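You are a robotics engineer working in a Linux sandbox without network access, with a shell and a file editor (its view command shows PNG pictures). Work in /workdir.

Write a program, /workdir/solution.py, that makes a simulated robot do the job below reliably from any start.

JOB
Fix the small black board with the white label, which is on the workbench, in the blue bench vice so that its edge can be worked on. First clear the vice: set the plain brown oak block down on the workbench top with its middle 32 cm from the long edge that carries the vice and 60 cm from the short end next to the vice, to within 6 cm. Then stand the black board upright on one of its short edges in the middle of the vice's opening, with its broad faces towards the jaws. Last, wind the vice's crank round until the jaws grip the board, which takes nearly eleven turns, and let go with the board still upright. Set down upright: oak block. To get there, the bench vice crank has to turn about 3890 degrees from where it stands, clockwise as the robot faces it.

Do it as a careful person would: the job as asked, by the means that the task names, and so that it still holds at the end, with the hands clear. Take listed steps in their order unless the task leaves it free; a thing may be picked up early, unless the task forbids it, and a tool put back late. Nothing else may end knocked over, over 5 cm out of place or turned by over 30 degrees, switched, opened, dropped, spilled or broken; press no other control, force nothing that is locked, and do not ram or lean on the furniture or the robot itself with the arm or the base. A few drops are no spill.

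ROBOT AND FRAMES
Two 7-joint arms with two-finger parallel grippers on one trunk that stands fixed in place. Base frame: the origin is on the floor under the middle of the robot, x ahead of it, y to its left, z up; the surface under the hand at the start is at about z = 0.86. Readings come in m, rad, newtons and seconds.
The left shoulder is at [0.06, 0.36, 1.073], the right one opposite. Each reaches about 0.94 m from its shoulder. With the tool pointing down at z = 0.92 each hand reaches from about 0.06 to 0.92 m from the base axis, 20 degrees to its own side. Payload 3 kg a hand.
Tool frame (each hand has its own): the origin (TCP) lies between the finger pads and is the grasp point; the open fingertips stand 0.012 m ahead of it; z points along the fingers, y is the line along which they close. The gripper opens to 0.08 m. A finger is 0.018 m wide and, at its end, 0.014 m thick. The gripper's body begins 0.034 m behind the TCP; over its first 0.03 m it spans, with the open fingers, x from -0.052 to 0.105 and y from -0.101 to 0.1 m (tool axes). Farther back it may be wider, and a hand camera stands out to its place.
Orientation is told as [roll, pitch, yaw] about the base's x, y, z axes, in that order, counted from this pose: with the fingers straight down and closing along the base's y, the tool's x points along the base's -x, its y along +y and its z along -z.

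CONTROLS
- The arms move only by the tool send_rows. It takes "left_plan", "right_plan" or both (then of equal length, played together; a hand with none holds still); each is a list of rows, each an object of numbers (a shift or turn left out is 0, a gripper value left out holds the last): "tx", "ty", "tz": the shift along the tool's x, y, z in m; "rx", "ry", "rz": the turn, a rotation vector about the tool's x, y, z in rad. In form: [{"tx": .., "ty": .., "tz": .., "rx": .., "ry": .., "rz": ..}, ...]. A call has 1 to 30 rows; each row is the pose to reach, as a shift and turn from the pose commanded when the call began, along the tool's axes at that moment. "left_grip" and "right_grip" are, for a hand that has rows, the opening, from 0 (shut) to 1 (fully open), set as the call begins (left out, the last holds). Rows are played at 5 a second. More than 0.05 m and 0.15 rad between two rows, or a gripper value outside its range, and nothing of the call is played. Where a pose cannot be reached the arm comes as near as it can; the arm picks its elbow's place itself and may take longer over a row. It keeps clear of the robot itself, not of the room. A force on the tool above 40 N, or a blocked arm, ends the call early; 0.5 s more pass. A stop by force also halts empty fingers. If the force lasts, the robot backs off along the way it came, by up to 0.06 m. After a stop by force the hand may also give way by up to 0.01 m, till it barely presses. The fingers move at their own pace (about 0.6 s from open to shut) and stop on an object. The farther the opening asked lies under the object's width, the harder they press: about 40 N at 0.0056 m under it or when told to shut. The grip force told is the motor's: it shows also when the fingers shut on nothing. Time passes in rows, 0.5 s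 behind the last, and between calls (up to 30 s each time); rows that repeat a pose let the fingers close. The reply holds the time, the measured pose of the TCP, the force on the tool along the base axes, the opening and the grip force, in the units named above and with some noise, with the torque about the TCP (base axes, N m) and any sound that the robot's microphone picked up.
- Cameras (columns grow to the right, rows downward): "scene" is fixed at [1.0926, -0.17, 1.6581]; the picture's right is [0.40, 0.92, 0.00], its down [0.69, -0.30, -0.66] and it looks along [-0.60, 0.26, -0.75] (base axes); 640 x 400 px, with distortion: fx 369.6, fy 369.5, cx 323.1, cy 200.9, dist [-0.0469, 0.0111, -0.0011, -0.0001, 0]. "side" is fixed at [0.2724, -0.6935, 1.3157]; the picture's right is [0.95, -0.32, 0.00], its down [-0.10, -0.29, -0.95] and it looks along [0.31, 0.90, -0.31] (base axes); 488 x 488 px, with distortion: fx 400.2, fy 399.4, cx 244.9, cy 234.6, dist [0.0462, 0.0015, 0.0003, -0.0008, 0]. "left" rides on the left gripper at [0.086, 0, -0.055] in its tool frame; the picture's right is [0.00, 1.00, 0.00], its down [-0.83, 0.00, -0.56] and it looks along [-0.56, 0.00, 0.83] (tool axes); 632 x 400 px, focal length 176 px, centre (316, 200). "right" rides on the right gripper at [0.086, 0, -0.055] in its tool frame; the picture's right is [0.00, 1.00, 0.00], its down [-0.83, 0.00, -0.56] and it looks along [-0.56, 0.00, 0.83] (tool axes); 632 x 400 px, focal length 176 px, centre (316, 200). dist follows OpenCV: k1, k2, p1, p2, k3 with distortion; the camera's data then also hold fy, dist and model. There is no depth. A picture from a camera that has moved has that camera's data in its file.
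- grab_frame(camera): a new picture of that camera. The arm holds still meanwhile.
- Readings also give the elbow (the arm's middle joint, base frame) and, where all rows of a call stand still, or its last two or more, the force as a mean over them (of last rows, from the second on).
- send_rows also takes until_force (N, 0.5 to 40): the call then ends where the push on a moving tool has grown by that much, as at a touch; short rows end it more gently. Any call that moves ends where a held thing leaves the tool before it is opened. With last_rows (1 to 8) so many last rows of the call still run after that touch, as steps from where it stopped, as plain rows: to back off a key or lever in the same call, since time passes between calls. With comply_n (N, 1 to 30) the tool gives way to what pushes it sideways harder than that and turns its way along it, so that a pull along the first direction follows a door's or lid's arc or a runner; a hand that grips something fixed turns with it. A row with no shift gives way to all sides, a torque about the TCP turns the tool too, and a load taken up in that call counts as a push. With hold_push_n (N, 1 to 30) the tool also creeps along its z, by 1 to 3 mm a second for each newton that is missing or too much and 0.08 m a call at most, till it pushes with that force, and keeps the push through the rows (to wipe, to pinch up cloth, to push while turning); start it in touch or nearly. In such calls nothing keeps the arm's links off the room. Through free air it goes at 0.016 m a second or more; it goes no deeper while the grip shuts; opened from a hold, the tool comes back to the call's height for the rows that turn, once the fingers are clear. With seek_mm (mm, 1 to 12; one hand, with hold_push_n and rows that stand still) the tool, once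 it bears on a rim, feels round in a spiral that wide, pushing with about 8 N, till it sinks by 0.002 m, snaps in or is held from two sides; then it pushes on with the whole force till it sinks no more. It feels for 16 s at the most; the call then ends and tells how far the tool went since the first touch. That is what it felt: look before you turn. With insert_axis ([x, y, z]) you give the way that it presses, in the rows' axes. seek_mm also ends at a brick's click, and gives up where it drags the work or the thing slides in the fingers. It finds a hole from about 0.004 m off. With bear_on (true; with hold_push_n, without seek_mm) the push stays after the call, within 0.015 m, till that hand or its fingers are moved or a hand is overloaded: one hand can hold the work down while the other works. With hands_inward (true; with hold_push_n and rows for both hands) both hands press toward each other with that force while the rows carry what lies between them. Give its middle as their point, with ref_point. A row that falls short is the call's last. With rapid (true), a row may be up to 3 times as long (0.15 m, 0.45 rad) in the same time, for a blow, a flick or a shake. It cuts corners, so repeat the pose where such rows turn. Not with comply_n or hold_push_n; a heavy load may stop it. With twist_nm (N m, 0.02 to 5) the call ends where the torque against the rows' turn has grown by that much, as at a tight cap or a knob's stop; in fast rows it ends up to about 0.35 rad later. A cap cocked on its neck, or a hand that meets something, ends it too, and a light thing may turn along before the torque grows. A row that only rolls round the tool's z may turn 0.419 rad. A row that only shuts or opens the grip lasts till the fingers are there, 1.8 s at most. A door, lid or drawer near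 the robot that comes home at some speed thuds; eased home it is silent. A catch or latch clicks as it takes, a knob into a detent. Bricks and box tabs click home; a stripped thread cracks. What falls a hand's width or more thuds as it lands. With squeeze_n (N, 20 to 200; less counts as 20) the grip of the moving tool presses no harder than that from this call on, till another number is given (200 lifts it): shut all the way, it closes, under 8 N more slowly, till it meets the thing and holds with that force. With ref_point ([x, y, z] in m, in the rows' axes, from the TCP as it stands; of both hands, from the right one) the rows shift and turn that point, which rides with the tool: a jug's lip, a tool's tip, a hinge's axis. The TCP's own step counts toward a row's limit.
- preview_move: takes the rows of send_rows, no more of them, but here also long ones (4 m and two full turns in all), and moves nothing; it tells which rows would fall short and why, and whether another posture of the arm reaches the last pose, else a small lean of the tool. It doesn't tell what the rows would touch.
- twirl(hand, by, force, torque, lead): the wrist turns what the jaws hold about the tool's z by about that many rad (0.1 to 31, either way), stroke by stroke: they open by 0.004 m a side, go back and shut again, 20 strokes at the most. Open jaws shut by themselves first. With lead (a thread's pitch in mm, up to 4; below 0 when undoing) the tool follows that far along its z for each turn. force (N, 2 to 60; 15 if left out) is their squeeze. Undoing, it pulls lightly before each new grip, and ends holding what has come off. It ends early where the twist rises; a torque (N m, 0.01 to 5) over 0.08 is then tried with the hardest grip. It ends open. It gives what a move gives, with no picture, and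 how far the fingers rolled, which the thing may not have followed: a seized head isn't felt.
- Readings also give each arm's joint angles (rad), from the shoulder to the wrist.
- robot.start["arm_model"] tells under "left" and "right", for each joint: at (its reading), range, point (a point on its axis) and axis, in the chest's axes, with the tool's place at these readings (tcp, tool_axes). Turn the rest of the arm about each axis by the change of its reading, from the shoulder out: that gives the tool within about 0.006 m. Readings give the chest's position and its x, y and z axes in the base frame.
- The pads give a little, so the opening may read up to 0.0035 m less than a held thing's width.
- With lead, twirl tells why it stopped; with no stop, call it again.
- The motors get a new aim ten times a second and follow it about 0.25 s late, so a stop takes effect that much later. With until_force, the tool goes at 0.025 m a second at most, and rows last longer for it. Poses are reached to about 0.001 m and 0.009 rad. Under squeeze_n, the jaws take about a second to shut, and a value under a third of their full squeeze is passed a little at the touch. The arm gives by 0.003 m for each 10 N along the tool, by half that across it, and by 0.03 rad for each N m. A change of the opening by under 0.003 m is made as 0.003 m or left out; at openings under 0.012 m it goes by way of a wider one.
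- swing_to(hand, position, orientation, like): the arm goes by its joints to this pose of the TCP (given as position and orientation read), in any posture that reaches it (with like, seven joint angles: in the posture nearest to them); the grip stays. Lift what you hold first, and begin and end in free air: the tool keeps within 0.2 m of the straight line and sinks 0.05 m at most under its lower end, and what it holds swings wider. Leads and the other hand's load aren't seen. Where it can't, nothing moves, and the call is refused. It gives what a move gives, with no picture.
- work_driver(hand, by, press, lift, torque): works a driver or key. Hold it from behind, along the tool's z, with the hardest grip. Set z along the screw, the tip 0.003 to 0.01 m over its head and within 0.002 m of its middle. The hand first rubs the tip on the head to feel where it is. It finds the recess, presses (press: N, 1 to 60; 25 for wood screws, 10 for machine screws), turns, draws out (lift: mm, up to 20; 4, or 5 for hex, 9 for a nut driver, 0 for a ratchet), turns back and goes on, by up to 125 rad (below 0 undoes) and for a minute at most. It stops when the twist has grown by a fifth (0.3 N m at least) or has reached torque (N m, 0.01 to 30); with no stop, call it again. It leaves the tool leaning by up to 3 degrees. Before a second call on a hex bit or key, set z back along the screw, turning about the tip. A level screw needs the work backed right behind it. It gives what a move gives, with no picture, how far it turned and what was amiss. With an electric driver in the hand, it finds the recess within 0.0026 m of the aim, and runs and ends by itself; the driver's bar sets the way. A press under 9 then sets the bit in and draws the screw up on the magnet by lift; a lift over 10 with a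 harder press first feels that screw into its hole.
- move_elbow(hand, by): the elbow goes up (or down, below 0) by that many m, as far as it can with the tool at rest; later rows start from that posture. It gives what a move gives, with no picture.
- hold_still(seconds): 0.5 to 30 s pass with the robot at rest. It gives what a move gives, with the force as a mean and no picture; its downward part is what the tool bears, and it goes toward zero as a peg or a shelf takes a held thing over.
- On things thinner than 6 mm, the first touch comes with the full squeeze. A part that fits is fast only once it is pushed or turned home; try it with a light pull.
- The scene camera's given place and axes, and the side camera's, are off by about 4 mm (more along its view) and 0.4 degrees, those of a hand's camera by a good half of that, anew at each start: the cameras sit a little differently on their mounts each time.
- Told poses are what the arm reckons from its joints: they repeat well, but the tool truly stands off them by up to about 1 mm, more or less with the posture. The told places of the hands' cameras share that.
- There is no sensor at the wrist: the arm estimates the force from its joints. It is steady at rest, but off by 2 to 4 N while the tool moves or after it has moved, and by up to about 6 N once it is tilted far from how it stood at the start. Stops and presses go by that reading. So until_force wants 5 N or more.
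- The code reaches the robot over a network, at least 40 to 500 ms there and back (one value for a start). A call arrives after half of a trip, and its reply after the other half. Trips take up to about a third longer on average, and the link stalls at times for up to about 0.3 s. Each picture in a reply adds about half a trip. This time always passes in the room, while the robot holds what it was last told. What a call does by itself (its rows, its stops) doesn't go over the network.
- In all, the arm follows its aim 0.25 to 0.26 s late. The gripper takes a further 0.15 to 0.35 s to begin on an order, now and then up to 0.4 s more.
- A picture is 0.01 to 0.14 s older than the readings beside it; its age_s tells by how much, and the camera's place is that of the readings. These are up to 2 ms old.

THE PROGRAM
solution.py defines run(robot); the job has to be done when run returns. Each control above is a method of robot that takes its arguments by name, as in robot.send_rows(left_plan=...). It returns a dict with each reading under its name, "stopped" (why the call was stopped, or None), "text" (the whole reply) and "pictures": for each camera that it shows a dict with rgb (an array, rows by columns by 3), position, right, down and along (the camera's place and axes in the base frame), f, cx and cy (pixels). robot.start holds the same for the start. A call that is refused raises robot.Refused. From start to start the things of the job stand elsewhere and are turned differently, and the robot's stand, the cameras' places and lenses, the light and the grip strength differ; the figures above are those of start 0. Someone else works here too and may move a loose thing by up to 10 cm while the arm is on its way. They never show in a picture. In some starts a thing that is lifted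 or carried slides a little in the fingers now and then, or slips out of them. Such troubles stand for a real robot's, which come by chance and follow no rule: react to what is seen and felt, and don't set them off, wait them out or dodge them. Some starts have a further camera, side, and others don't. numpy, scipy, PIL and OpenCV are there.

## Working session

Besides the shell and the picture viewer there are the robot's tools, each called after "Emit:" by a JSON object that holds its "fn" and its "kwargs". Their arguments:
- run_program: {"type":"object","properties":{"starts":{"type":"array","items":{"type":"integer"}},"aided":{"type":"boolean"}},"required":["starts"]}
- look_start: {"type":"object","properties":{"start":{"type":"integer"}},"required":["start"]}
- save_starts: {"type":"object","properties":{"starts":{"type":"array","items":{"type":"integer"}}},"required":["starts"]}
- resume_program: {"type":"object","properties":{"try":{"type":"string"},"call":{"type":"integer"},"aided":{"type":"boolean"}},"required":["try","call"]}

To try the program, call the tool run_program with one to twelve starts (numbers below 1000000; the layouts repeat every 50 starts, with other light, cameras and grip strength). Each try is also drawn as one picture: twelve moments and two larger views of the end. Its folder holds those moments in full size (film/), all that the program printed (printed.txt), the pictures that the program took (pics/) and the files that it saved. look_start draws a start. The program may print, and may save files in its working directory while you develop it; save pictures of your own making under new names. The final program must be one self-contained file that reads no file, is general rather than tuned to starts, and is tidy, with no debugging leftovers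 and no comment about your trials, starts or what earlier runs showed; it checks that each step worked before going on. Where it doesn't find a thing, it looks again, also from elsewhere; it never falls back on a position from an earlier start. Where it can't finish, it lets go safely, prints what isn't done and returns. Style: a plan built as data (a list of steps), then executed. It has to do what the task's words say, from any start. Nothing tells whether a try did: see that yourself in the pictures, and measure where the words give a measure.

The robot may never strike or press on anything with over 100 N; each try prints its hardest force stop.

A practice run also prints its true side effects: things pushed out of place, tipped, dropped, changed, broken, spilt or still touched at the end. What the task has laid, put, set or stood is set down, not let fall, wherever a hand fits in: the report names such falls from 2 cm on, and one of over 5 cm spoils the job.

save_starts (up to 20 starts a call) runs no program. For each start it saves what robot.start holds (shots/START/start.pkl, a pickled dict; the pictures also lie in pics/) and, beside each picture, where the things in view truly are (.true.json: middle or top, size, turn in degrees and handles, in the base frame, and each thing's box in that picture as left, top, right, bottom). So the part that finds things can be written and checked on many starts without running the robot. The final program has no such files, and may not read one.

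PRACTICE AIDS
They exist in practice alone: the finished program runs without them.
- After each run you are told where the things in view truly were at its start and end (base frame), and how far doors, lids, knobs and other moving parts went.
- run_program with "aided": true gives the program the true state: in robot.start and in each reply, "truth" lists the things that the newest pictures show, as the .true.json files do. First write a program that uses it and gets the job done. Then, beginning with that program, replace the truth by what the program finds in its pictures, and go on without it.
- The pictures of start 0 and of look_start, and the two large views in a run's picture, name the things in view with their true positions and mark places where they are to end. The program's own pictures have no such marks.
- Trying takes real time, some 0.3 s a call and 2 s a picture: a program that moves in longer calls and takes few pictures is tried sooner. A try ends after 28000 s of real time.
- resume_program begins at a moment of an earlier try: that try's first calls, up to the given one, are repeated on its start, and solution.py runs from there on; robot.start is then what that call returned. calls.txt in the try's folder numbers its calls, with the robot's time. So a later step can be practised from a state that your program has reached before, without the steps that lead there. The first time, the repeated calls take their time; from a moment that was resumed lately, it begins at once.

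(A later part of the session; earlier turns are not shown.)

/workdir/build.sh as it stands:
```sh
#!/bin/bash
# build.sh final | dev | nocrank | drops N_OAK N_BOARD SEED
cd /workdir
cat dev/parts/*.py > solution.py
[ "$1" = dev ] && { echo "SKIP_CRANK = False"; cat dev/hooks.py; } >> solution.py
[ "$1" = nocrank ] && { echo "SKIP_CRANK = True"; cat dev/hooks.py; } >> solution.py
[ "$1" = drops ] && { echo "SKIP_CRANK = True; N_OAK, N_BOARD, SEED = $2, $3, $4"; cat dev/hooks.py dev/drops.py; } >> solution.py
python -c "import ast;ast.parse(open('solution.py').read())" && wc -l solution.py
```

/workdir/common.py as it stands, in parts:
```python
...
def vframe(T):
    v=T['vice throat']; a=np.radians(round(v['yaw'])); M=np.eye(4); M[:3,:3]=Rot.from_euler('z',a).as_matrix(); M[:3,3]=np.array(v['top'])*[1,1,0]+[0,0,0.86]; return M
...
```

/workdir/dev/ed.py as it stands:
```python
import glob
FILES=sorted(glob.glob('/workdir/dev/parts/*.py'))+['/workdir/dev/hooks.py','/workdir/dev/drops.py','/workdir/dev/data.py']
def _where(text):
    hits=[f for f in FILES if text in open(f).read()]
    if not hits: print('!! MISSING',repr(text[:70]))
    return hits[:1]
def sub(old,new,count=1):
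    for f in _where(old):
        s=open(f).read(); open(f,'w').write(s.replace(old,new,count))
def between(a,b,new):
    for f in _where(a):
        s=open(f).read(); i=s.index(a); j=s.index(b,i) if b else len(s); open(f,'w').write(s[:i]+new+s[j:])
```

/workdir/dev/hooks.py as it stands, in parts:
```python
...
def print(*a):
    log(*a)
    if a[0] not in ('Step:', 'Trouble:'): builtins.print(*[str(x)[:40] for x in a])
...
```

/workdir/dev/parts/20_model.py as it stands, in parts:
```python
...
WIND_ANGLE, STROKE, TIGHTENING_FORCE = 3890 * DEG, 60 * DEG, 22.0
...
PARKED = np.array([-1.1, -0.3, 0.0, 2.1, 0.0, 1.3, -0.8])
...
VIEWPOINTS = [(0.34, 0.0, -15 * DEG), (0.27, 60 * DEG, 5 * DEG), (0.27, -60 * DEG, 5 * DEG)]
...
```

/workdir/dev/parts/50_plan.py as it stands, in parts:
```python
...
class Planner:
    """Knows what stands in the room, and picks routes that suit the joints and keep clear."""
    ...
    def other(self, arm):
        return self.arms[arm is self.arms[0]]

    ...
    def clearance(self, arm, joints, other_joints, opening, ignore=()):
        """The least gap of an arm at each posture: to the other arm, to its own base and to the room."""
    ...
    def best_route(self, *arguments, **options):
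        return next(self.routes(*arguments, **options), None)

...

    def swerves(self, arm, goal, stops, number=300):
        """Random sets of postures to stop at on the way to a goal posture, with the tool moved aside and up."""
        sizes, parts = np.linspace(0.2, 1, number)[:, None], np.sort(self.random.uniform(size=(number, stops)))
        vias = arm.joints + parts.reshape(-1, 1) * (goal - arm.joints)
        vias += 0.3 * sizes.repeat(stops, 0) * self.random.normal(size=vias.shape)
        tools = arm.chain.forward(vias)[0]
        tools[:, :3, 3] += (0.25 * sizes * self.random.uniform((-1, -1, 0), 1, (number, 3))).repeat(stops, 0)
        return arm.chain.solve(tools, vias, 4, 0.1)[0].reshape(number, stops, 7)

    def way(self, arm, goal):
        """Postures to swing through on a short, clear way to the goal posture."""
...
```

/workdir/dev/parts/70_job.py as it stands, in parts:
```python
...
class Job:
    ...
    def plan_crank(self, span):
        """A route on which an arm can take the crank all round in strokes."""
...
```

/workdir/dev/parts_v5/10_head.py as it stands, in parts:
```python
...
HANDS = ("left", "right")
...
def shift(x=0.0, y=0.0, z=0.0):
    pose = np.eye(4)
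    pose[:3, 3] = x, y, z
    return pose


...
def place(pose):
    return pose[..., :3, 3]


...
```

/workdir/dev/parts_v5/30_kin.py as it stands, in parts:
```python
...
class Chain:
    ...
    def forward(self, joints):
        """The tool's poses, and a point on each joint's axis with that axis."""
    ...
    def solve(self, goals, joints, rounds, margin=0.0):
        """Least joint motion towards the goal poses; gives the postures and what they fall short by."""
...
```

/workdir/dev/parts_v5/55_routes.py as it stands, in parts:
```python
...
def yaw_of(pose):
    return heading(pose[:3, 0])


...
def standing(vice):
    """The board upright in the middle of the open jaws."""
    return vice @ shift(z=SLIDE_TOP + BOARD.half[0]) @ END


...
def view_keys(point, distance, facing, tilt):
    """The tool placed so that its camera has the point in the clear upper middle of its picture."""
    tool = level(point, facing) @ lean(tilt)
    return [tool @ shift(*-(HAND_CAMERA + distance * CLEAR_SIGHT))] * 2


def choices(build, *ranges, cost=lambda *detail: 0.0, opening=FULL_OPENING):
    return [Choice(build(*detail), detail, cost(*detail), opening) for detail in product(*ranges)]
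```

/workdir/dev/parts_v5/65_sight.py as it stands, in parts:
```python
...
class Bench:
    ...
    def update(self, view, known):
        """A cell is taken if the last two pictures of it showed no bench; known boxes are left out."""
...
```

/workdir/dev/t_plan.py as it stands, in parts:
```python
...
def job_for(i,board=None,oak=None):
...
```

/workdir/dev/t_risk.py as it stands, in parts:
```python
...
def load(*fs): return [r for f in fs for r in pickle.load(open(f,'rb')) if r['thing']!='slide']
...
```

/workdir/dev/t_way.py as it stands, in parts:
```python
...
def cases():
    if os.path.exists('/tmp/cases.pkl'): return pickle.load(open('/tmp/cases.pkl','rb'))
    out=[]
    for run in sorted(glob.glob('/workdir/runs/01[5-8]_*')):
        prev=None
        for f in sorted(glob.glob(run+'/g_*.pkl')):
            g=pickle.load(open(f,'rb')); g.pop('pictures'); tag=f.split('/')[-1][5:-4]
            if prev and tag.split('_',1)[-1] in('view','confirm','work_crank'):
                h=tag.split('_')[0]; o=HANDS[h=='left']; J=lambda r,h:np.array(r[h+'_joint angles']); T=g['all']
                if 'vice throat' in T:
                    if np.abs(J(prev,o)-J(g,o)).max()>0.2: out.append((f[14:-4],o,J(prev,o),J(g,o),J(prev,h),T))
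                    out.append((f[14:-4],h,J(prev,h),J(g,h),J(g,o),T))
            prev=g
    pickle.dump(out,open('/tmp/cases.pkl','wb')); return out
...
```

Emit:
{"fn": "run_program", "kwargs": {"starts": [172,176,153,174,127,139,177,189], "aided": true}}

```text
start 172: the program ran to its end; ended at 737 s after 329 calls; force stops 0; side effects: none; picture: runs/020_start172/film.png
truly, at the start (base frame, m): oak block for the vice middle [0.59, 0.22, 1.01], turned 0.0 degrees; assembly bench middle [0.82, -0.65, 0.43], turned 0.0 degrees; finish sample middle [0.562, 0.018, 0.868], turned 15.0 degrees; vice throat top [0.59, 0.22, 0.93], turned 0.0 degrees; bench vice crank middle [0.428, 0.176, 0.9], turned to 0.0 degrees (shut 0.0, open 4680.0); bench vice moving jaw middle [0.529, 0.22, 0.939], slid to 0.0 (shut 0.0, open 0.078); drawer side with dowels first dowel middle [0.59, -0.36, 0.901], slid to 0.0 (shut 0.0, open 0.016); drawer side with dowels second dowel middle [0.71, -0.36, 0.901], slid to 0.0 (shut 0.0, open 0.016); drawer side with dowels middle [0.65, -0.36, 0.875], turned 0.0 degrees
truly, at the end (base frame, m): oak block for the vice middle [0.829, -0.188, 0.89], turned 90.0 degrees; assembly bench middle [0.82, -0.65, 0.43], turned 0.0 degrees; finish sample middle [0.622, 0.22, 0.98], turned 84.0 degrees; vice throat top [0.59, 0.22, 0.93], turned 0.0 degrees; bench vice crank middle [0.428, 0.223, 0.944], turned to 3866.1 degrees (shut 0.0, open 4680.0); digital level switch middle [0.575, -0.88, 0.92], turned to -0.0 degrees (shut 0.0, open 50.0)
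truly, parts that move: bench vice crank turns from 0 (shut) to 4680 (open) degrees: 0 at the start, 0 to 3866.9 on the way, 3866.1 at the end; bench vice moving jaw slides from 0 (shut) to 78 (open) mm: 0 at the start, 0 to 64.4 on the way, 64.4 at the end; drawer side with dowels first dowel slides from 0 (shut) to 16 (open) mm: 0 at the start, 0 to 0 on the way, 0 at the end; drawer side with dowels second dowel slides from 0 (shut) to 16 (open) mm: 0 at the start, 0 to 0 on the way, 0 at the end; batten with started nails first nail slides from 0 (shut) to 20 (open) mm: 0 at the start, 0 to 0 on the way, 0 at the end; batten with started nails second nail slides from 0 (shut) to 20 (open) mm: 0 at the start, 0 to 0 on the way, 0 at the end; digital level switch turns from 0 (shut) to 50 (open) degrees: -0 at the start, -0 to -0 on the way, -0 at the end; first bar clamp spindle slides from 0 (shut) to 20 (open) mm: 0 at the start, 0 to 0 on the way, 0 at the end
The board stands gripped in the vice, an

start 176: the program ran to its end; ended at 618 s after 276 calls; force stops 0; side effects: none; picture: runs/020_start176/film.png
truly, at the start (base frame, m): oak block for the vice middle [0.59, 0.22, 1.01], turned 0.0 degrees; assembly bench middle [0.82, -0.65, 0.43], turned 0.0 degrees; finish sample middle [0.765, 0.012, 0.868], turned -140.0 degrees; vice throat top [0.59, 0.22, 0.93], turned 0.0 degrees; bench vice crank middle [0.428, 0.176, 0.9], turned to 0.0 degrees (shut 0.0, open 4680.0); bench vice moving jaw middle [0.529, 0.22, 0.939], slid to 0.0 (shut 0.0, open 0.078); drawer side with dowels first dowel middle [0.59, -0.36, 0.901], slid to 0.0 (shut 0.0, open 0.016)
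truly, at the end (base frame, m): oak block for the vice middle [0.816, -0.202, 0.89], turned 0.0 degrees; assembly bench middle [0.82, -0.65, 0.43], turned 0.0 degrees; finish sample middle [0.622, 0.221, 0.98], turned 90.0 degrees; vice throat top [0.59, 0.22, 0.93], turned 0.0 degrees; bench vice crank middle [0.428, 0.223, 0.944], turned to 3866.6 degrees (shut 0.0, open 4680.0)
truly, parts that move: bench vice crank turns from 0 (shut) to 4680 (open) degrees: 0 at the start, 0 to 3866.7 on the way, 3866.6 at the end; bench vice moving jaw slides from 0 (shut) to 78 (open) mm: 0 at the start, 0 to 64.4 on the way, 64.4 at the end; drawer side with dowels first dowel slides from 0 (shut) to 16 (open) mm: 0 at the start, 0 to 0 on the way, 0 at the end; drawer side with dowels second dowel slides from 0 (shut) to 16 (open) mm: 0 at the start, 0 to 0 on the way, 0 at the end; first bar clamp spindle slides from 0 (shut) to 20 (open) mm: 0 at the start, 0 to 0 on the way, 0 at the end; first bar clamp sliding jaw slides from 0 (shut) to 160 (open) mm: -0 at the start, -0 to -0 on the way, -0 at the end; first bar clamp screw handle turns from 0 (shut) to 2880 (open) degrees: 0 at the start, 0 to 0 on the way, 0 at the end
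The board stands gripped in the vice, an

start 153: the program ran to its end; ended at 713 s after 297 calls; force stops 0; side effects: none; picture: runs/020_start153/film.png
truly, at the start (base frame, m): oak block for the vice middle [0.59, 0.22, 1.01], turned 0.0 degrees; assembly bench middle [0.82, -0.65, 0.43], turned 0.0 degrees; finish sample middle [0.831, -0.046, 0.868], turned -65.0 degrees; vice throat top [0.59, 0.22, 0.93], turned 0.0 degrees; bench vice crank middle [0.428, 0.176, 0.9], turned to 0.0 degrees (shut 0.0, open 4680.0); bench vice moving jaw middle [0.529, 0.22, 0.939], slid to 0.0 (shut 0.0, open 0.078); drawer side with dowels first dowel middle [0.59, -0.36, 0.901], slid to 0.0 (shut 0.0, open 0.016); drawer side with dowels second dowel middle [0.71, -0.36, 0.901], slid to 0.0 (shut 0.0, open 0.016); drawer side with dowels middle [0.65, -0.36, 0.875], turned 0.0 degrees
truly, at the end (base frame, m): oak block for the vice middle [0.816, -0.202, 0.89], turned 0.0 degrees; assembly bench middle [0.82, -0.65, 0.43], turned 0.0 degrees; finish sample middle [0.622, 0.221, 0.98], turned -90.0 degrees; vice throat top [0.59, 0.22, 0.93], turned 0.0 degrees; bench vice crank middle [0.428, 0.224, 0.944], turned to 3865.2 degrees (shut 0.0, open 4680.0)
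truly, parts that move: bench vice crank turns from 0 (shut) to 4680 (open) degrees: 0 at the start, 0 to 3865.4 on the way, 3865.2 at the end; bench vice moving jaw slides from 0 (shut) to 78 (open) mm: 0 at the start, 0 to 64.4 on the way, 64.4 at the end; drawer side with dowels first dowel slides from 0 (shut) to 16 (open) mm: 0 at the start, 0 to 0 on the way, 0 at the end; drawer side with dowels second dowel slides from 0 (shut) to 16 (open) mm: 0 at the start, 0 to 0 on the way, 0 at the end; batten with started nails first nail slides from 0 (shut) to 20 (open) mm: 0 at the start, 0 to 0 on the way, 0 at the end; first bar clamp spindle slides from 0 (shut) to 20 (open) mm: 0 at the start, 0 to 0 on the way, 0 at the end; first bar clamp sliding jaw slides from 0 (shut) to 160 (open) mm: -0 at the start, -0 to -0 on the way, -0 at the end; first bar clamp screw handle turns from 0 (shut) to 2880 (open) degrees: 0 at the start, 0 to 0 on the way, 0 at the end
The board stands gripped in the vice, an

start 174: the program ran to its end; ended at 1020 s after 449 calls; force stops 0; side effects: none; picture: runs/020_start174/film.png
truly, at the start (base frame, m): oak block for the vice middle [0.608, -0.226, 1.01], turned -45.0 degrees; assembly bench middle [0.156, -1.004, 0.43], turned -45.0 degrees; finish sample middle [0.651, -0.496, 0.868], turned -42.0 degrees; vice throat top [0.608, -0.226, 0.93], turned -45.0 degrees; bench vice crank middle [0.463, -0.143, 0.9], turned to 0.0 degrees (shut 0.0, open 4680.0); bench vice moving jaw middle [0.565, -0.183, 0.939], slid to 0.0 (shut 0.0, open 0.078); drawer side with dowels first dowel middle [0.198, -0.636, 0.901], slid to 0.0 (shut 0.0, open 0.016); drawer side with dowels second dowel middle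 [0.283, -0.721, 0.901], slid to 0.0 (shut 0.0, open 0.016); drawer side with dowels middle [0.241, -0.679, 0.875], turned -45.0 degrees
truly, at the end (base frame, m): oak block for the vice middle [0.472, -0.664, 0.89], turned -90.0 degrees; assembly bench middle [0.156, -1.004, 0.43], turned -45.0 degrees; finish sample middle [0.632, -0.247, 0.98], turned 45.0 degrees; vice throat top [0.608, -0.226, 0.93], turned -45.0 degrees; bench vice crank middle [0.496, -0.109, 0.944], turned to 3865.8 degrees (shut 0.0, open 4680.0); drawer side with dowels second dowel middle [0.283, -0.721, 0.901], slid to 0.0 (shut 0.0, open 0.016); tape measure middle [0.361, -0.884, 0.893], turned -25.0 degrees; drawer side with dowels first dowel middle [0.198, -0.636, 0.901], slid to 0.0 (shut 0.0, open 0.016); drawer side with dowels middle [0.241, -0.679, 0.875], turned -45.0 degrees; batten with started nails third nail middle [0.131, -0.93, 0.913], slid to 0.0 (shut 0.0, open 0.02); batten with started nails second nail middle [0.075, -0.873, 0.913], slid to 0.0 (shut 0.0, open 0.02); batten with started nails middle [0.075, -0.873, 0.88], turned -45.0 degrees; first bar clamp spindle middle [0.205, -1.025, 0.872], slid to 0.0 (shut 0.0, open 0.02); spring clamp middle [0.442, -0.989, 0.872], turned 15.0 degrees; first bar clamp sliding jaw middle [0.189, -1.059, 0.872], slid to -0.0 (shut 0.0, open 0.16); bar clamp middle [0.238, -1.106, 0.872], turned -45.0 degrees
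truly, parts that move: bench vice crank turns from 0 (shut) to 4680 (open) degrees: 0 at the start, 0 to 3865.8 on the way, 3865.8 at the end; bench vice moving jaw slides from 0 (shut) to 78 (open) mm: 0 at the start, 0 to 64.4 on the way, 64.4 at the end; drawer side with dowels first dowel slides from 0 (shut) to 16 (open) mm: 0 at the start, 0 to 0 on the way, 0 at the end; drawer side with dowels second dowel slides from 0 (shut) to 16 (open) mm: 0 at the start, 0 to 0 on the way, 0 at the end; batten with started nails third nail slides from 0 (shut) to 20 (open) mm: 0 at the start, 0 to 0 on the way, 0 at the end; batten with started nails second nail slides from 0 (shut) to 20 (open) mm: 0 at the start, 0 to 0 on the way, 0 at the end; first bar clamp spindle slides from 0 (shut) to 20 (open) mm: 0 at the start, 0 to 0 on the way, 0 at the end; first bar clamp sliding jaw slides from 0 (shut) to 160 (open) mm: -0 at the start, -0 to -0 on the way, -0 at the end
The board stands gripped in the vice, an

start 127: the program ran to its end; ended at 1119 s after 452 calls; force stops 0; side effects: none; picture: runs/020_start127/film.png
truly, at the start (base frame, m): oak block for the vice middle [0.59, 0.27, 1.01], turned 0.0 degrees; assembly bench middle [0.82, -0.6, 0.43], turned 0.0 degrees; finish sample middle [0.697, 0.124, 0.868], turned -161.0 degrees; vice throat top [0.59, 0.27, 0.93], turned 0.0 degrees; bench vice crank middle [0.428, 0.226, 0.9], turned to 0.0 degrees (shut 0.0, open 4680.0); bench vice moving jaw middle [0.529, 0.27, 0.939], slid to 0.0 (shut 0.0, open 0.078); drawer side with dowels first dowel middle [0.59, -0.31, 0.901], slid to 0.0 (shut 0.0, open 0.016)
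truly, at the end (base frame, m): oak block for the vice middle [0.817, -0.154, 0.89], turned -46.0 degrees; assembly bench middle [0.82, -0.6, 0.43], turned 0.0 degrees; finish sample middle [0.622, 0.271, 0.98], turned -90.0 degrees; vice throat top [0.59, 0.27, 0.93], turned 0.0 degrees; bench vice crank middle [0.428, 0.273, 0.944], turned to 3865.9 degrees (shut 0.0, open 4680.0)
truly, parts that move: bench vice crank turns from 0 (shut) to 4680 (open) degrees: 0 at the start, 0 to 3865.9 on the way, 3865.9 at the end; bench vice moving jaw slides from 0 (shut) to 78 (open) mm: 0 at the start, 0 to 64.4 on the way, 64.4 at the end; drawer side with dowels first dowel slides from 0 (shut) to 16 (open) mm: 0 at the start, 0 to 0 on the way, 0 at the end; batten with started nails first nail slides from 0 (shut) to 20 (open) mm: 0 at the start, 0 to 0 on the way, 0 at the end; drawer side with dowels second dowel slides from 0 (shut) to 16 (open) mm: 0 at the start, 0 to 0 on the way, 0 at the end; first bar clamp spindle slides from 0 (shut) to 20 (open) mm: 0 at the start, 0 to 0 on the way, 0 at the end; first bar clamp sliding jaw slides from 0 (shut) to 160 (open) mm: -0 at the start, -0 to -0 on the way, -0 at the end; batten with started nails second nail slides from 0 (shut) to 20 (open) mm: 0 at the start, 0 to 0 on the way, 0 at the end
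The board stands gripped in the vice, an

start 139: the program ran to its end; ended at 679 s after 291 calls; force stops 0; side effects: none; picture: runs/020_start139/film.png
truly, at the start (base frame, m): oak block for the vice middle [0.59, 0.27, 1.01], turned 0.0 degrees; assembly bench middle [0.82, -0.6, 0.43], turned 0.0 degrees; finish sample middle [0.724, 0.026, 0.868], turned 2.0 degrees; vice throat top [0.59, 0.27, 0.93], turned 0.0 degrees; bench vice crank middle [0.428, 0.226, 0.9], turned to 0.0 degrees (shut 0.0, open 4680.0); bench vice moving jaw middle [0.529, 0.27, 0.939], slid to 0.0 (shut 0.0, open 0.078); drawer side with dowels first dowel middle [0.59, -0.31, 0.901], slid to 0.0 (shut 0.0, open 0.016); drawer side with dowels second dowel middle [0.71, -0.31, 0.901], slid to 0.0 (shut 0.0, open 0.016); drawer side with dowels middle [0.65, -0.31, 0.875], turned 0.0 degrees
truly, at the end (base frame, m): oak block for the vice middle [0.817, -0.152, 0.89], turned 0.0 degrees; assembly bench middle [0.82, -0.6, 0.43], turned 0.0 degrees; finish sample middle [0.622, 0.271, 0.98], turned 90.0 degrees; vice throat top [0.59, 0.27, 0.93], turned 0.0 degrees; bench vice crank middle [0.428, 0.274, 0.944], turned to 3865.4 degrees (shut 0.0, open 4680.0); digital level switch middle [0.575, -0.83, 0.92], turned to -0.0 degrees (shut 0.0, open 50.0)
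truly, parts that move: bench vice crank turns from 0 (shut) to 4680 (open) degrees: 0 at the start, 0 to 3865.4 on the way, 3865.4 at the end; bench vice moving jaw slides from 0 (shut) to 78 (open) mm: 0 at the start, 0 to 64.4 on the way, 64.4 at the end; drawer side with dowels first dowel slides from 0 (shut) to 16 (open) mm: 0 at the start, 0 to 0 on the way, 0 at the end; drawer side with dowels second dowel slides from 0 (shut) to 16 (open) mm: 0 at the start, 0 to 0 on the way, 0 at the end; batten with started nails first nail slides from 0 (shut) to 20 (open) mm: 0 at the start, 0 to 0 on the way, 0 at the end; digital level switch turns from 0 (shut) to 50 (open) degrees: -0 at the start, -0 to -0 on the way, -0 at the end; first bar clamp spindle slides from 0 (shut) to 20 (open) mm: 0 at the start, 0 to 0 on the way, 0 at the end; first bar clamp sliding jaw slides from 0 (shut) to 160 (open) mm: -0 at the start, -0 to -0 on the way, -0 at the end
The board stands gripped in the vice, an

start 177: the program ran to its end; ended at 687 s after 275 calls; force stops 0; side effects: none; picture: runs/020_start177/film.png
truly, at the start (base frame, m): oak block for the vice middle [0.59, 0.27, 1.01], turned 0.0 degrees; assembly bench middle [0.82, -0.6, 0.43], turned 0.0 degrees; finish sample middle [0.697, 0.124, 0.868], turned -161.0 degrees; vice throat top [0.59, 0.27, 0.93], turned 0.0 degrees; bench vice crank middle [0.428, 0.226, 0.9], turned to 0.0 degrees (shut 0.0, open 4680.0); bench vice moving jaw middle [0.529, 0.27, 0.939], slid to 0.0 (shut 0.0, open 0.078); drawer side with dowels first dowel middle [0.59, -0.31, 0.901], slid to 0.0 (shut 0.0, open 0.016); drawer side with dowels middle [0.65, -0.31, 0.875], turned 0.0 degrees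; drawer side with dowels second dowel middle [0.71, -0.31, 0.901], slid to 0.0 (shut 0.0, open 0.016)
truly, at the end (base frame, m): oak block for the vice middle [0.821, -0.151, 0.89], turned 0.0 degrees; assembly bench middle [0.82, -0.6, 0.43], turned 0.0 degrees; finish sample middle [0.622, 0.271, 0.98], turned 90.0 degrees; vice throat top [0.59, 0.27, 0.93], turned 0.0 degrees; bench vice crank middle [0.428, 0.273, 0.944], turned to 3865.4 degrees (shut 0.0, open 4680.0)
truly, parts that move: bench vice crank turns from 0 (shut) to 4680 (open) degrees: 0 at the start, 0 to 3865.5 on the way, 3865.4 at the end; bench vice moving jaw slides from 0 (shut) to 78 (open) mm: 0 at the start, 0 to 64.4 on the way, 64.4 at the end; drawer side with dowels first dowel slides from 0 (shut) to 16 (open) mm: 0 at the start, 0 to 0 on the way, 0 at the end; drawer side with dowels second dowel slides from 0 (shut) to 16 (open) mm: 0 at the start, 0 to 0 on the way, 0 at the end; batten with started nails first nail slides from 0 (shut) to 20 (open) mm: 0 at the start, 0 to 0 on the way, 0 at the end; batten with started nails second nail slides from 0 (shut) to 20 (open) mm: 0 at the start, 0 to 0 on the way, 0 at the end; first bar clamp spindle slides from 0 (shut) to 20 (open) mm: 0 at the start, 0 to 0 on the way, 0 at the end; first bar clamp sliding jaw slides from 0 (shut) to 160 (open) mm: -0 at the start, -0 to -0 on the way, -0 at the end
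The board stands gripped in the vice, an

start 189: the program ran to its end; ended at 827 s after 362 calls; force stops 0; side effects: none; picture: runs/020_start189/film.png
truly, at the start (base frame, m): oak block for the vice middle [0.59, 0.27, 1.01], turned 0.0 degrees; assembly bench middle [0.82, -0.6, 0.43], turned 0.0 degrees; finish sample middle [0.724, 0.026, 0.868], turned 2.0 degrees; vice throat top [0.59, 0.27, 0.93], turned 0.0 degrees; bench vice crank middle [0.428, 0.226, 0.9], turned to 0.0 degrees (shut 0.0, open 4680.0); bench vice moving jaw middle [0.529, 0.27, 0.939], slid to 0.0 (shut 0.0, open 0.078)
truly, at the end (base frame, m): oak block for the vice middle [0.816, -0.153, 0.89], turned 0.0 degrees; assembly bench middle [0.82, -0.6, 0.43], turned 0.0 degrees; finish sample middle [0.622, 0.269, 0.98], turned 90.0 degrees; vice throat top [0.59, 0.27, 0.93], turned 0.0 degrees; bench vice crank middle [0.428, 0.274, 0.944], turned to 3865.0 degrees (shut 0.0, open 4680.0)
truly, parts that move: bench vice crank turns from 0 (shut) to 4680 (open) degrees: 0 at the start, 0 to 3865.1 on the way, 3865 at the end; bench vice moving jaw slides from 0 (shut) to 78 (open) mm: 0 at the start, 0 to 64.4 on the way, 64.4 at the end; drawer side with dowels first dowel slides from 0 (shut) to 16 (open) mm: 0 at the start, 0 to 0 on the way, 0 at the end; batten with started nails third nail slides from 0 (shut) to 20 (open) mm: 0 at the start, 0 to 0 on the way, 0 at the end; drawer side with dowels second dowel slides from 0 (shut) to 16 (open) mm: 0 at the start, 0 to 0 on the way, 0 at the end; first bar clamp spindle slides from 0 (shut) to 20 (open) mm: 0 at the start, 0 to 0 on the way, 0 at the end; first bar clamp screw handle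 turns from 0 (shut) to 2880 (open) degrees: 0 at the start, 0 to 0 on the way, 0 at the end
The board stands gripped in the vice, an
```

```bash
cd /workdir; grep -H -E "Trouble|BIG|CHECKFAIL" runs/020_*/log.txt | sed 's/runs.020_start//; s/.log.txt//' | grep -v "find[123]" | cut -c1-150; echo; grep -v -E "stroke|route view|find1" runs/020_start172/log.txt | tail -32 | cut -c1-190
```

```text
127:  59 Trouble: the right arm ended 371 mm short (stopped in row 7 (right hand): the held thing left the tool; the commanded pose is now the measure
127: 197 Trouble: the right arm ended 1 mm short (stopped in row 17 (right hand): the held thing left the tool; the commanded pose is now the measured
127: 232 Trouble: the right arm ended 1 mm short (stopped in row 4 (right hand): the held thing left the tool; the commanded pose is now the measured 
127: 315 Trouble: the left arm ended 46 mm short (stopped in row 6 (left hand): the held thing left the tool; the commanded pose is now the measured o
127: 423 Trouble: the right arm ended 155 mm short (stopped in row 8 (right hand): the held thing left the tool; the commanded pose is now the measure
153: 155    CHECKFAIL g12 bla [ -4.1   0.6 120. ] up [1. 0. 0.] fit 0.67 | truth [ -5.   1. 120.] tilt 90 err 1.0 
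172: 657 Trouble: the crank's handle slipped out of the fingers
174:  41 Trouble: the right arm ended 125 mm short (stopped in row 20 (right hand): the held thing left the tool; the commanded pose is now the measur
174:  85 Trouble: the right arm ended 1 mm short (stopped in row 4 (right hand): the held thing left the tool; the commanded pose is now the measured 
174: 124 Trouble: the right arm ended 123 mm short (stopped in row 5 (right hand): the held thing left the tool; the commanded pose is now the measure
174: 168    CHECKFAIL g20 oak [ 160.7 -312.6   22.5] up [0. 1. 0.] fit 0.00 | truth [  50.2 -296.3   23. ] tilt 90 err 111.7 BIG
174: 168 Trouble: the oak block does not show where it was
174: 218 Trouble: the right arm ended 66 mm short (stopped in row 19 (right hand): the held thing left the tool; the commanded pose is now the measure
174: 331    CHECKFAIL g35 oak [ 212.4 -405.3   30. ] up [0. 0. 1.] fit 0.79 | truth [ 213.5 -405.9   30. ] tilt 0 err 1.3  dyaw 0.1
174: 336    CHECKFAIL g36 oak [ 213.4 -406.3   30. ] up [0. 0. 1.] fit 0.71 | truth [ 213.5 -405.9   30. ] tilt 0 err 0.4  dyaw 0.5
174: 341    CHECKFAIL g37 oak [ 212.4 -405.5   30. ] up [0. 0. 1.] fit 0.64 | truth [ 213.5 -405.9   30. ] tilt 0 err 1.2  dyaw -0.3
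174: 384 Trouble: the right arm ended 1 mm short (stopped in row 5 (right hand): the held thing left the tool; the commanded pose is now the measured 
174: 414 Trouble: the right arm ended 191 mm short (stopped in row 12 (right hand): the held thing left the tool; the commanded pose is now the measur
174: 468    CHECKFAIL g53 bla [ -1.1   1.8 120. ] up [-1. -0.  0.] fit 0.64 | truth [ -0.7   2.1 120. ] tilt 90 err 0.5 
174: 487 Trouble: no clear way was found for the right arm
177:  17    check g4 oak [  6.3  -0.5 150. ] up [0. 0. 1.] fit 0.62 | truth [  0.   0. 150.] tilt 0 err 6.3 BIG dyaw 0.1
189: 137 Trouble: the right arm ended 79 mm short (stopped in row 15 (right hand): the held thing left the tool; the commanded pose is now the measure
189: 193 Trouble: the right arm ended 218 mm short (stopped in row 8 (right hand): the held thing left the tool; the commanded pose is now the measure
189: 244 Trouble: the right arm ended 74 mm short (stopped in row 13 (right hand): the held thing left the tool; the commanded pose is now the measure

  94 Step: set the oak block down at its place
  94    route carry/move_oak right score -0.02 (array([ 240., -405.,   30.]), 89)
 105    check g14 oak [  2.3  -0.  150. ] up [0. 0. 1.] fit 0.77 | truth [  0.   0. 150.] tilt 0 err 2.3  dyaw -0.0
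 127    set down 0.4 mm above
 131    check g15 oak [ 239.4 -407.9   30. ] up [0. 0. 1.] fit 0.75 | truth [ 239. -408.   30.] tilt 0 err 0.4  dyaw 0.1
 131 Step: stand the black board in the vice
 131    route carry/stand_board left score -0.32 (array([ -1.,  -0., 120.]), -15)
 144    check g16 bla [ -29.3 -202.2    8. ] up [0. 0. 1.] fit 0.76 | truth [ -28. -202.    8.] tilt 0 err 1.3  dyaw -0.2
 159    held g17 ('CHANGE', array([ 0. , -0. , -1.9]), array([0., 0., 0.])) ('err', array([-1.9, -1.4, -0.3]), 90, 90) 0.0699 19.8
 166    set down 0.2 mm above
 170    check g18 bla [ -2.9  -1.3 120. ] up [-1.  0. -0.] fit 0.46 | truth [  1.   0. 120.] tilt 90 err 4.1 
 170 Step: see that both stand right, before and after winding
 184    check g19 bla [  1.9   0.1 120. ] up [-1. -0. -0.] fit 0.63 | truth [  1.   0. 120.] tilt 90 err 0.9 
 187    check g20 oak [ 239.6 -407.9   30. ] up [0. 0. 1.] fit 0.78 | truth [ 239. -408.   30.] tilt 0 err 0.6  dyaw -0.6
 187 Step: wind the crank until the jaws grip the board
 187    route work_crank/wind right score -0.08 [0.79, 1.31, 3.14]
 200    phase -3 0.0
 654    stop right stopped in row 22 (right hand): the held thing left the tool [-192.9  -22.6  107. ] 0.0 []
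 657    vice [0.589 0.22  0.86 ] (array([-1.2, -0.2,  0. ]), np.float64(-0.62)) phase 3890 wound 3892 3866.9
 657 Trouble: the crank's handle slipped out of the fingers
 659 Step: see that both stand right, before and after winding
 675    check g22 bla [ 28.5  -2.6 120. ] up [1. 0. 0.] fit 0.67 | truth [ 32.   0. 120.] tilt 90 err 4.4 
 685    check g23 oak [ 240.1 -407.5   30. ] up [0. 0. 1.] fit 0.79 | truth [ 239. -408.   30.] tilt 0 err 1.2  dyaw -0.6
 685 Step: wind the crank until the jaws grip the board
 685    route work_crank/wind right score -0.12 [0.79, 1.31, 3.14]
 696    phase 3868 3866.9
 708    vice [0.589 0.22  0.86 ] (array([-1.2, -0.2,  0. ]), np.float64(-0.62)) phase 3868 wound 3870 3866.1
 708 Step: see that both stand right, before and after winding
 722    check g25 bla [ 28.4  -2.7 120. ] up [1. 0. 0.] fit 0.67 | truth [ 32.   0. 120.] tilt 90 err 4.5 
 733    check g26 oak [ 239.6 -407.9   30. ] up [0. 0. 1.] fit 0.77 | truth [ 239. -408.   30.] tilt 0 err 0.6  dyaw -0.6
 733 Step: take the hands clear
 737 The board stands gripped in the vice, and the oak block is at its place.
```

View /workdir/runs/020_start172/film.png

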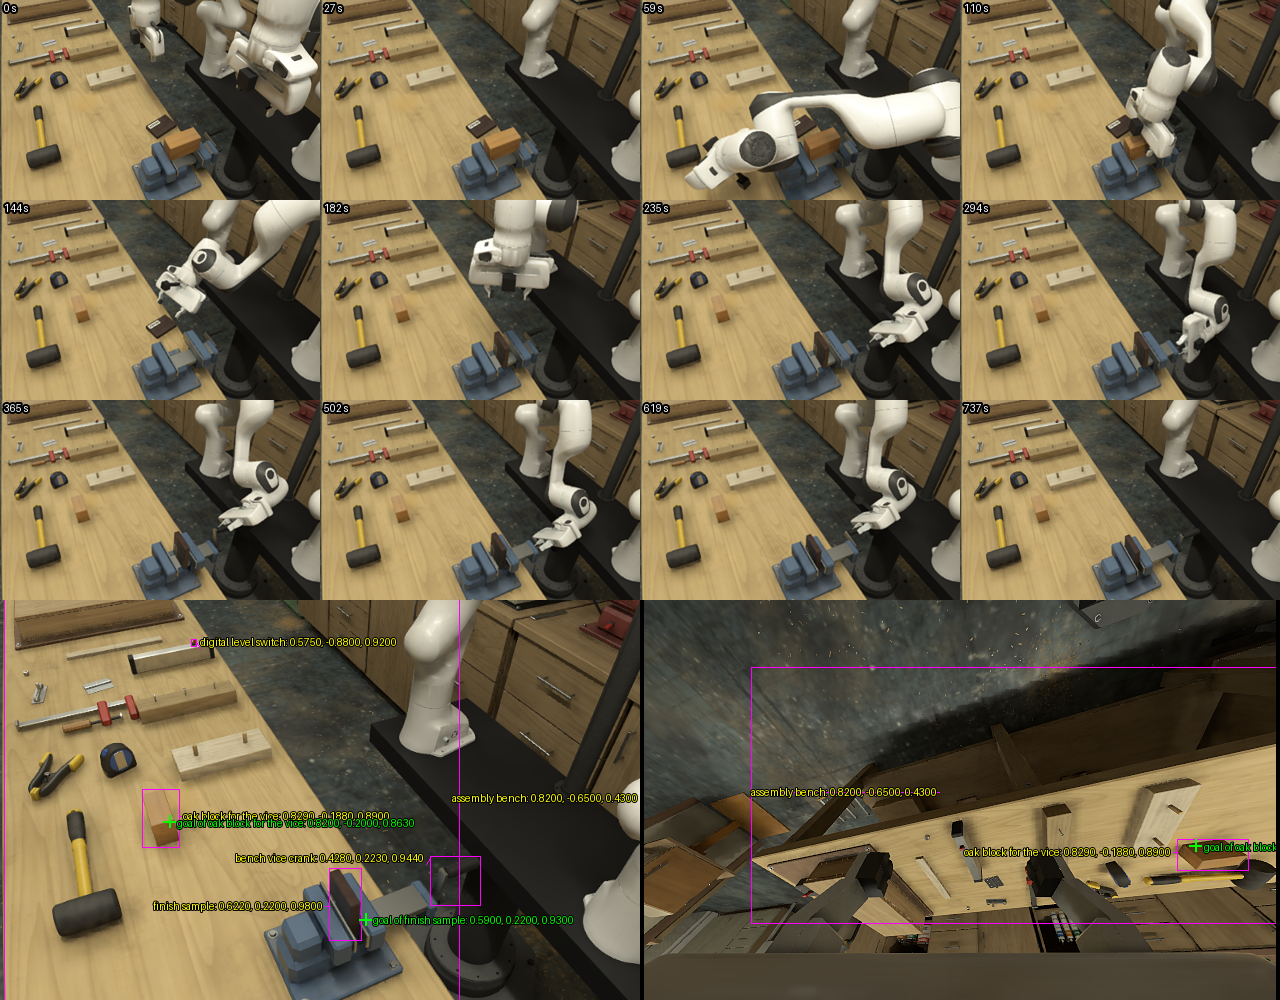

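```bash
cd /workdir; grep -v -E "stroke" runs/020_start174/log.txt | awk '$1>=455 && $1<=530' | cut -c1-170; ls runs/020_start174 | grep g_5 | tr '\n' ' '; echo; grep -v -E "stroke|find1|route view" runs/020_start127/log.txt | awk '$1>=50 && $1<=200' | cut -c1-170
```

```text
 459    set down 0.2 mm above
 464    check g52 bla [  1.7   1.  120. ] up [-1. -0.  0.] fit 0.71 | truth [ -0.7   2.1 120. ] tilt 90 err 2.6 
 464 Step: see that both stand right, before and after winding
 464    route view/<genexpr> right score 0.22 [0.0, 0.0]
 468    CHECKFAIL g53 bla [ -1.1   1.8 120. ] up [-1. -0.  0.] fit 0.64 | truth [ -0.7   2.1 120. ] tilt 90 err 0.5 
 468    route view/<genexpr> left score 0.02 [0.0, 0.35]
 479    check g54 bla [ -0.6   2.6 120. ] up [-1. -0.  0.] fit 0.68 | truth [ -0.7   2.1 120. ] tilt 90 err 0.5 
 479    route view/<genexpr> right score 0.26 [0.0, 0.0]
 487    check g55 oak [ 213.3 -406.    30. ] up [0. 0. 1.] fit 0.68 | truth [ 213.5 -405.9   30. ] tilt 0 err 0.3  dyaw 0.2
 487 Step: wind the crank until the jaws grip the board
 487    route work_crank/wind right score 0.01 [-2.09, 0.79, 0]
 487 Trouble: no clear way was found for the right arm
 487 Step: see that both stand right, before and after winding
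 487    route view/<genexpr> right score 0.24 [0.0, 0.0]
 501    check g56 bla [ -0.6   2.6 120. ] up [ 1. -0.  0.] fit 0.62 | truth [ -0.7   2.1 120. ] tilt 90 err 0.5 
 501    route view/<genexpr> right score 0.24 [0.0, 0.0]
 505    check g57 oak [ 213.3 -406.    30. ] up [0. 0. 1.] fit 0.68 | truth [ 213.5 -405.9   30. ] tilt 0 err 0.3  dyaw 0.2
 505 Step: wind the crank until the jaws grip the board
 505    route work_crank/wind right score -0.00 [-2.36, 0.79, 0]
 523    phase 1 0.0
g_50_right_confirm.pkl g_51_right_held.pkl g_52_right_carry.pkl g_53_right_view.pkl g_54_left_view.pkl g_55_right_view.pkl g_56_right_view.pkl g_57_right_view.pkl g_58_right_work_crank.pkl g_59_right_view.pkl 
  59    stop right stopped in row 7 (right hand): the held thing left the tool; [   4.6 -139.8  170.4] 0.0 []
  59 Trouble: the right arm ended 371 mm short (stopped in row 7 (right hand): the held thing left the tool; the commanded pose is now the measured one)
  65 Step: set the oak block down at its place
  94    find2 g7 oak [   0.5 -139.6   30. ] up [0. 0. 1.] fit 0.77 | truth [   0. -139.   30.] tilt 180 err 0.8 
 107    grain g8 -12 up 1.0 tilt 180
 107 Step: set the oak block down at its place
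 107    route carry/set_aside left score 0.02 (array([  18., -452.,   50.]), 8)
 114    check g9 oak [   0.3 -139.6   30. ] up [ 0.  0. -1.] fit 0.67 | truth [   0. -139.   30.] tilt 180 err 0.7 
 137    set down -0.0 mm above
 142    check g10 oak [  16.7 -451.9   50. ] up [-1. -0.  0.] fit 0.70 | truth [  18. -452.   50.] tilt 90 err 1.3 
 153    grain g11 16 up 0.0 tilt 90
 166    grain g12 -14 up -0.0 tilt 90
 166 Step: set the oak block down at its place
 166    route carry/move_oak right score -0.25 (array([ 228., -423.,   30.]), 76)
 181    check g13 oak [  18.4 -453.1   50. ] up [-1. -0.  0.] fit 0.73 | truth [  18. -452.   50.] tilt 90 err 1.2 
 197    stop right stopped in row 17 (right hand): the held thing left the tool [ 204.2 -397.5   95.8] 0.0129 []
 197 Trouble: the right arm ended 1 mm short (stopped in row 17 (right hand): the held thing left the tool; the commanded pose is now the measured one)
```

```bash
cd /workdir; ./build.sh final; cat > /tmp/s.py <<'E'
import sys; sys.path.insert(0,'/workdir/dev')
from t_plan import *
import pickle
np.set_printoptions(precision=2,suppress=True,linewidth=150)
g=pickle.load(open('runs/020_start174/g_55_right_view.pkl','rb'))
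j,V=job_for(24,board=standing(np.eye(4)),oak=shift(0.213,-0.406,0.03))
j.arms[0].readings.update({k:v for k,v in g.items() if k not in('pictures','arm_model')})
for attempt in range(2):
    r=j.plan_crank(STROKE); print(r.arm.name,round(r.score,2),np.round(r.detail,2),'from',r.arm.joints,'to',r.posture)
    t=np.linspace(r.arm.joints,r.posture,20); print(np.round(1000*j.planner.clearance(r.arm,t,j.planner.other(r.arm).joints,0.08)))
    res=[]
    for k in range(6):
        try: w=j.planner.way(r.arm,r.posture); res.append(round(np.linalg.norm(np.diff([r.arm.joints,*w],axis=0),axis=1).sum()-np.linalg.norm(r.arm.joints-r.posture),2))
        except Trouble as t: res.append(None)
    print(res); j.planner.failed_keys.append(r.keys[1])
E
OMP_NUM_THREADS=1 python /tmp/s.py
```

```text
1679 solution.py
right 0.01 [-2.09  0.79  0.  ] from [-0.76 -0.21  0.03  2.3   0.09  1.   -1.03] to [ 1.05  1.02 -0.04  1.58 -0.85  2.32  0.73]
[146. 123. 101.  85.  84.  94. 110.  70.  35.   0. -24. -57. -48. -48. -47. -33. -20.   4.  30.  44.]
[None, np.float64(2.19), None, None, np.float64(2.33), None]
right -0.0 [-2.36  0.79  0.  ] from [-0.76 -0.21  0.03  2.3   0.09  1.   -1.03] to [ 1.04  1.09 -0.    1.61 -0.97  2.4   0.53]
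[146. 120.  95.  78.  75.  85. 104.  72.  29. -14. -39. -52. -59. -53. -55. -34. -27. -10.  24.  46.]
[None, None, None, None, None, np.float64(0.71)]
```

```bash
cd /workdir; cat > /tmp/h.py <<'E'
import sys; sys.path.insert(0,'/workdir/dev')
from t_plan import *
import pickle,os
np.set_printoptions(precision=2,suppress=True,linewidth=150)
def jobs():
    seen={}
    for i in range(40):
        V=cm.vframe(cm.load(i)[1]); seen.setdefault(tuple(np.round([*place(V)[:2],yaw_of(V)],2)),i)
    return seen
def mk(i): return job_for(i,board=standing(np.eye(4)),oak=shift(0.225,-0.42,0.03))
if not os.path.exists('/tmp/hard.pkl'):
    C=[]
    for key,i in jobs().items():
        j,V=mk(i); p=place(j.poses['oak block']); d,side,sl=VIEWPOINTS[1]; f=yaw_of(V)+side
        v=j.planner.best_route(choices(lambda a,t:view_keys(p,d,f+a,sl+t),np.radians([0,-25,25]),[0],cost=lambda a,t:0.4*abs(a)))
        v.arm.readings[v.arm.name+'_joint angles']=v.posture; v.arm.readings[j.planner.other(v.arm).name+'_joint angles']=PARKED
        for k in range(2):
            r=j.plan_crank(STROKE); j.planner.failed_keys.append(r.keys[1]); C.append((i,r.arm.name,r.arm.joints,r.posture)); print(key,v.arm.name,r.arm.name,np.round(r.detail,2))
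    pickle.dump(C,open('/tmp/hard.pkl','wb')); sys.exit()
C=pickle.load(open('/tmp/hard.pkl','rb')); J={i:mk(i)[0] for i in {c[0] for c in C}}
def make(reach,js,number,same,low):
    def swerves(self,arm,goal,stops):
        sizes,parts=np.linspace(low,1,number)[:,None],np.sort(self.random.uniform(size=(number,stops)))
        vias=arm.joints+parts.reshape(-1,1)*(goal-arm.joints); vias+=js*sizes.repeat(stops,0)*self.random.normal(size=vias.shape)
        tools=arm.chain.forward(vias)[0]
        tools[:,:3,3]+=(reach*sizes*self.random.uniform((-1,-1,0),1,(number,3))).repeat(stops,0) if same else reach*sizes.repeat(stops,0)*self.random.uniform((-1,-1,0),1,(number*stops,3))
        return arm.chain.solve(tools,vias,4,0.1)[0].reshape(number,stops,7)
    return swerves
for kw in eval(sys.argv[1]):
    Planner.swerves=make(*kw); out=[]; t0=time.time(); X=[]
    for i,h,a,b in C:
        j=J[i]; arm=j.arms[h=='right']; arm.readings[h+'_joint angles']=a; arm.readings[HANDS[h=='left']+'_joint angles']=PARKED; ok=0
        for k in range(5):
            try:
                w=np.array([a,*j.planner.way(arm,b)]); ok+=1; P=place(arm.chain.forward(w)[0]); X.append((np.linalg.norm(np.diff(w,axis=0),axis=1).sum()-np.linalg.norm(a-b),P[:,0].min(),P[:,2].max()))
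            except Trouble: pass
        out.append(ok)
    X=np.array(X); print(kw,out,'extra %.2f/%.2f minx %.2f maxz %.2f %.0fs'%(X[:,0].mean(),X[:,0].max(),X[:,1].min(),X[:,2].max(),time.time()-t0),flush=True)
E
export OMP_NUM_THREADS=1; rm -f /tmp/hard.pkl; python /tmp/h.py; python /tmp/h.py "[(0.25,0.3,300,1,0.2),(0.4,0.3,300,1,0.2),(0.4,0.3,300,0,0.2)]" > /tmp/m1 & python /tmp/h.py "[(0.4,0.15,400,1,0.2),(0.45,0.4,400,1,0.15),(0.35,0.2,400,1,0.3)]" > /tmp/m2; wait; cat /tmp/m1 /tmp/m2
```

```text
(np.float64(0.59), np.float64(0.27), np.float64(0.0)) right right [0.79 1.05 3.14]
(np.float64(0.59), np.float64(0.27), np.float64(0.0)) right right [0.79 1.05 0.  ]
(np.float64(0.59), np.float64(0.22), np.float64(0.0)) right right [0.79 1.31 3.14]
(np.float64(0.59), np.float64(0.22), np.float64(0.0)) right right [0.79 1.31 0.  ]
(np.float64(0.57), np.float64(-0.26), np.float64(-0.79)) right right [-2.09  0.79  0.  ]
(np.float64(0.57), np.float64(-0.26), np.float64(-0.79)) right right [-2.36  0.79  0.  ]
(np.float64(0.71), np.float64(-0.12), np.float64(-0.79)) right right [-1.31  1.31  3.14]
(np.float64(0.71), np.float64(-0.12), np.float64(-0.79)) right right [-1.05  1.31  3.14]
(np.float64(0.61), np.float64(-0.23), np.float64(-0.79)) right right [-2.09  0.79  0.  ]
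(np.float64(0.61), np.float64(-0.23), np.float64(-0.79)) right right [-2.36  0.79  0.  ]
(np.float64(0.78), np.float64(-0.05), np.float64(-0.79)) right right [0.79 1.31 3.14]
(np.float64(0.78), np.float64(-0.05), np.float64(-0.79)) right left [-1.57  0.79  0.  ]
(0.25, 0.3, 300, 1, 0.2) [5, 5, 5, 5, 4, 3, 5, 5, 3, 0, 5, 5] extra 0.68/2.36 minx 0.25 maxz 1.62 104s
(0.4, 0.3, 300, 1, 0.2) [5, 5, 5, 5, 5, 3, 5, 5, 5, 1, 5, 5] extra 0.72/3.10 minx 0.23 maxz 1.42 82s
(0.4, 0.3, 300, 0, 0.2) [5, 5, 5, 5, 4, 1, 5, 5, 2, 1, 5, 5] extra 0.72/4.94 minx 0.21 maxz 1.38 84s
(0.4, 0.15, 400, 1, 0.2) [5, 5, 5, 5, 5, 2, 5, 5, 3, 0, 5, 5] extra 0.62/2.10 minx 0.19 maxz 1.39 124s
(0.45, 0.4, 400, 1, 0.15) [5, 5, 5, 5, 5, 3, 5, 5, 5, 3, 5, 5] extra 0.72/3.68 minx 0.20 maxz 1.46 89s
(0.35, 0.2, 400, 1, 0.3) [5, 5, 5, 5, 5, 2, 5, 5, 3, 0, 5, 5] extra 0.59/3.85 minx 0.16 maxz 1.29 108s
```

```bash
cd /workdir; cat > /tmp/e.py <<'E'
import sys,re; sys.path.insert(0,'dev')
from ed import *
sub('def swerves(self, arm, goal, stops, number=300):','def swerves(self, arm, goal, stops, number=500):')
sub('np.linspace(0.2, 1, number)[:, None], np.sort','np.linspace(0.15, 1, number)[:, None], np.sort')
sub('vias += 0.3 * sizes','vias += 0.4 * sizes')
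sub('+= (0.25 * sizes','+= (0.45 * sizes')
E
python /tmp/e.py; ./build.sh final; rm /tmp/cases.pkl; sed -i "s#runs/01\[5-8\]_\*#runs/0[12][05-8]_*#" dev/t_way.py; export OMP_NUM_THREADS=1; python dev/t_way.py | tail -12 > /tmp/m1 & python /tmp/s.py | grep -E "None|float"; wait; cat /tmp/m1
```

```text
1679 solution.py
[np.float64(0.87), np.float64(1.36), np.float64(0.5), np.float64(0.95), np.float64(1.28), np.float64(2.72)]
[np.float64(2.0), np.float64(3.39), np.float64(1.75), np.float64(1.83), np.float64(1.11), np.float64(1.38)]
010_start13/g_12_right_view right [0.97 0.18 1.13 0.25]
016_start37/g_11_right_view right [1.56 0.39 1.17 0.29]
016_start64/g_09_right_work_crank right [0.82 0.38 1.18 0.16]
017_start113/g_10_right_view right [0.93 0.36 1.17 0.29]
020_start174/g_58_right_work_crank right [ 2.76 -0.09  1.41  0.78]
020_start174/g_59_right_view right [1.29 0.21 1.3  0.26]
020_start176/g_12_right_work_crank right [0.95 0.34 1.08 0.24]
1004 fails 0 detours 209 extra mean 0.029 max 2.76 min x -0.09 max z 1.41 max y 0.79 94s
```

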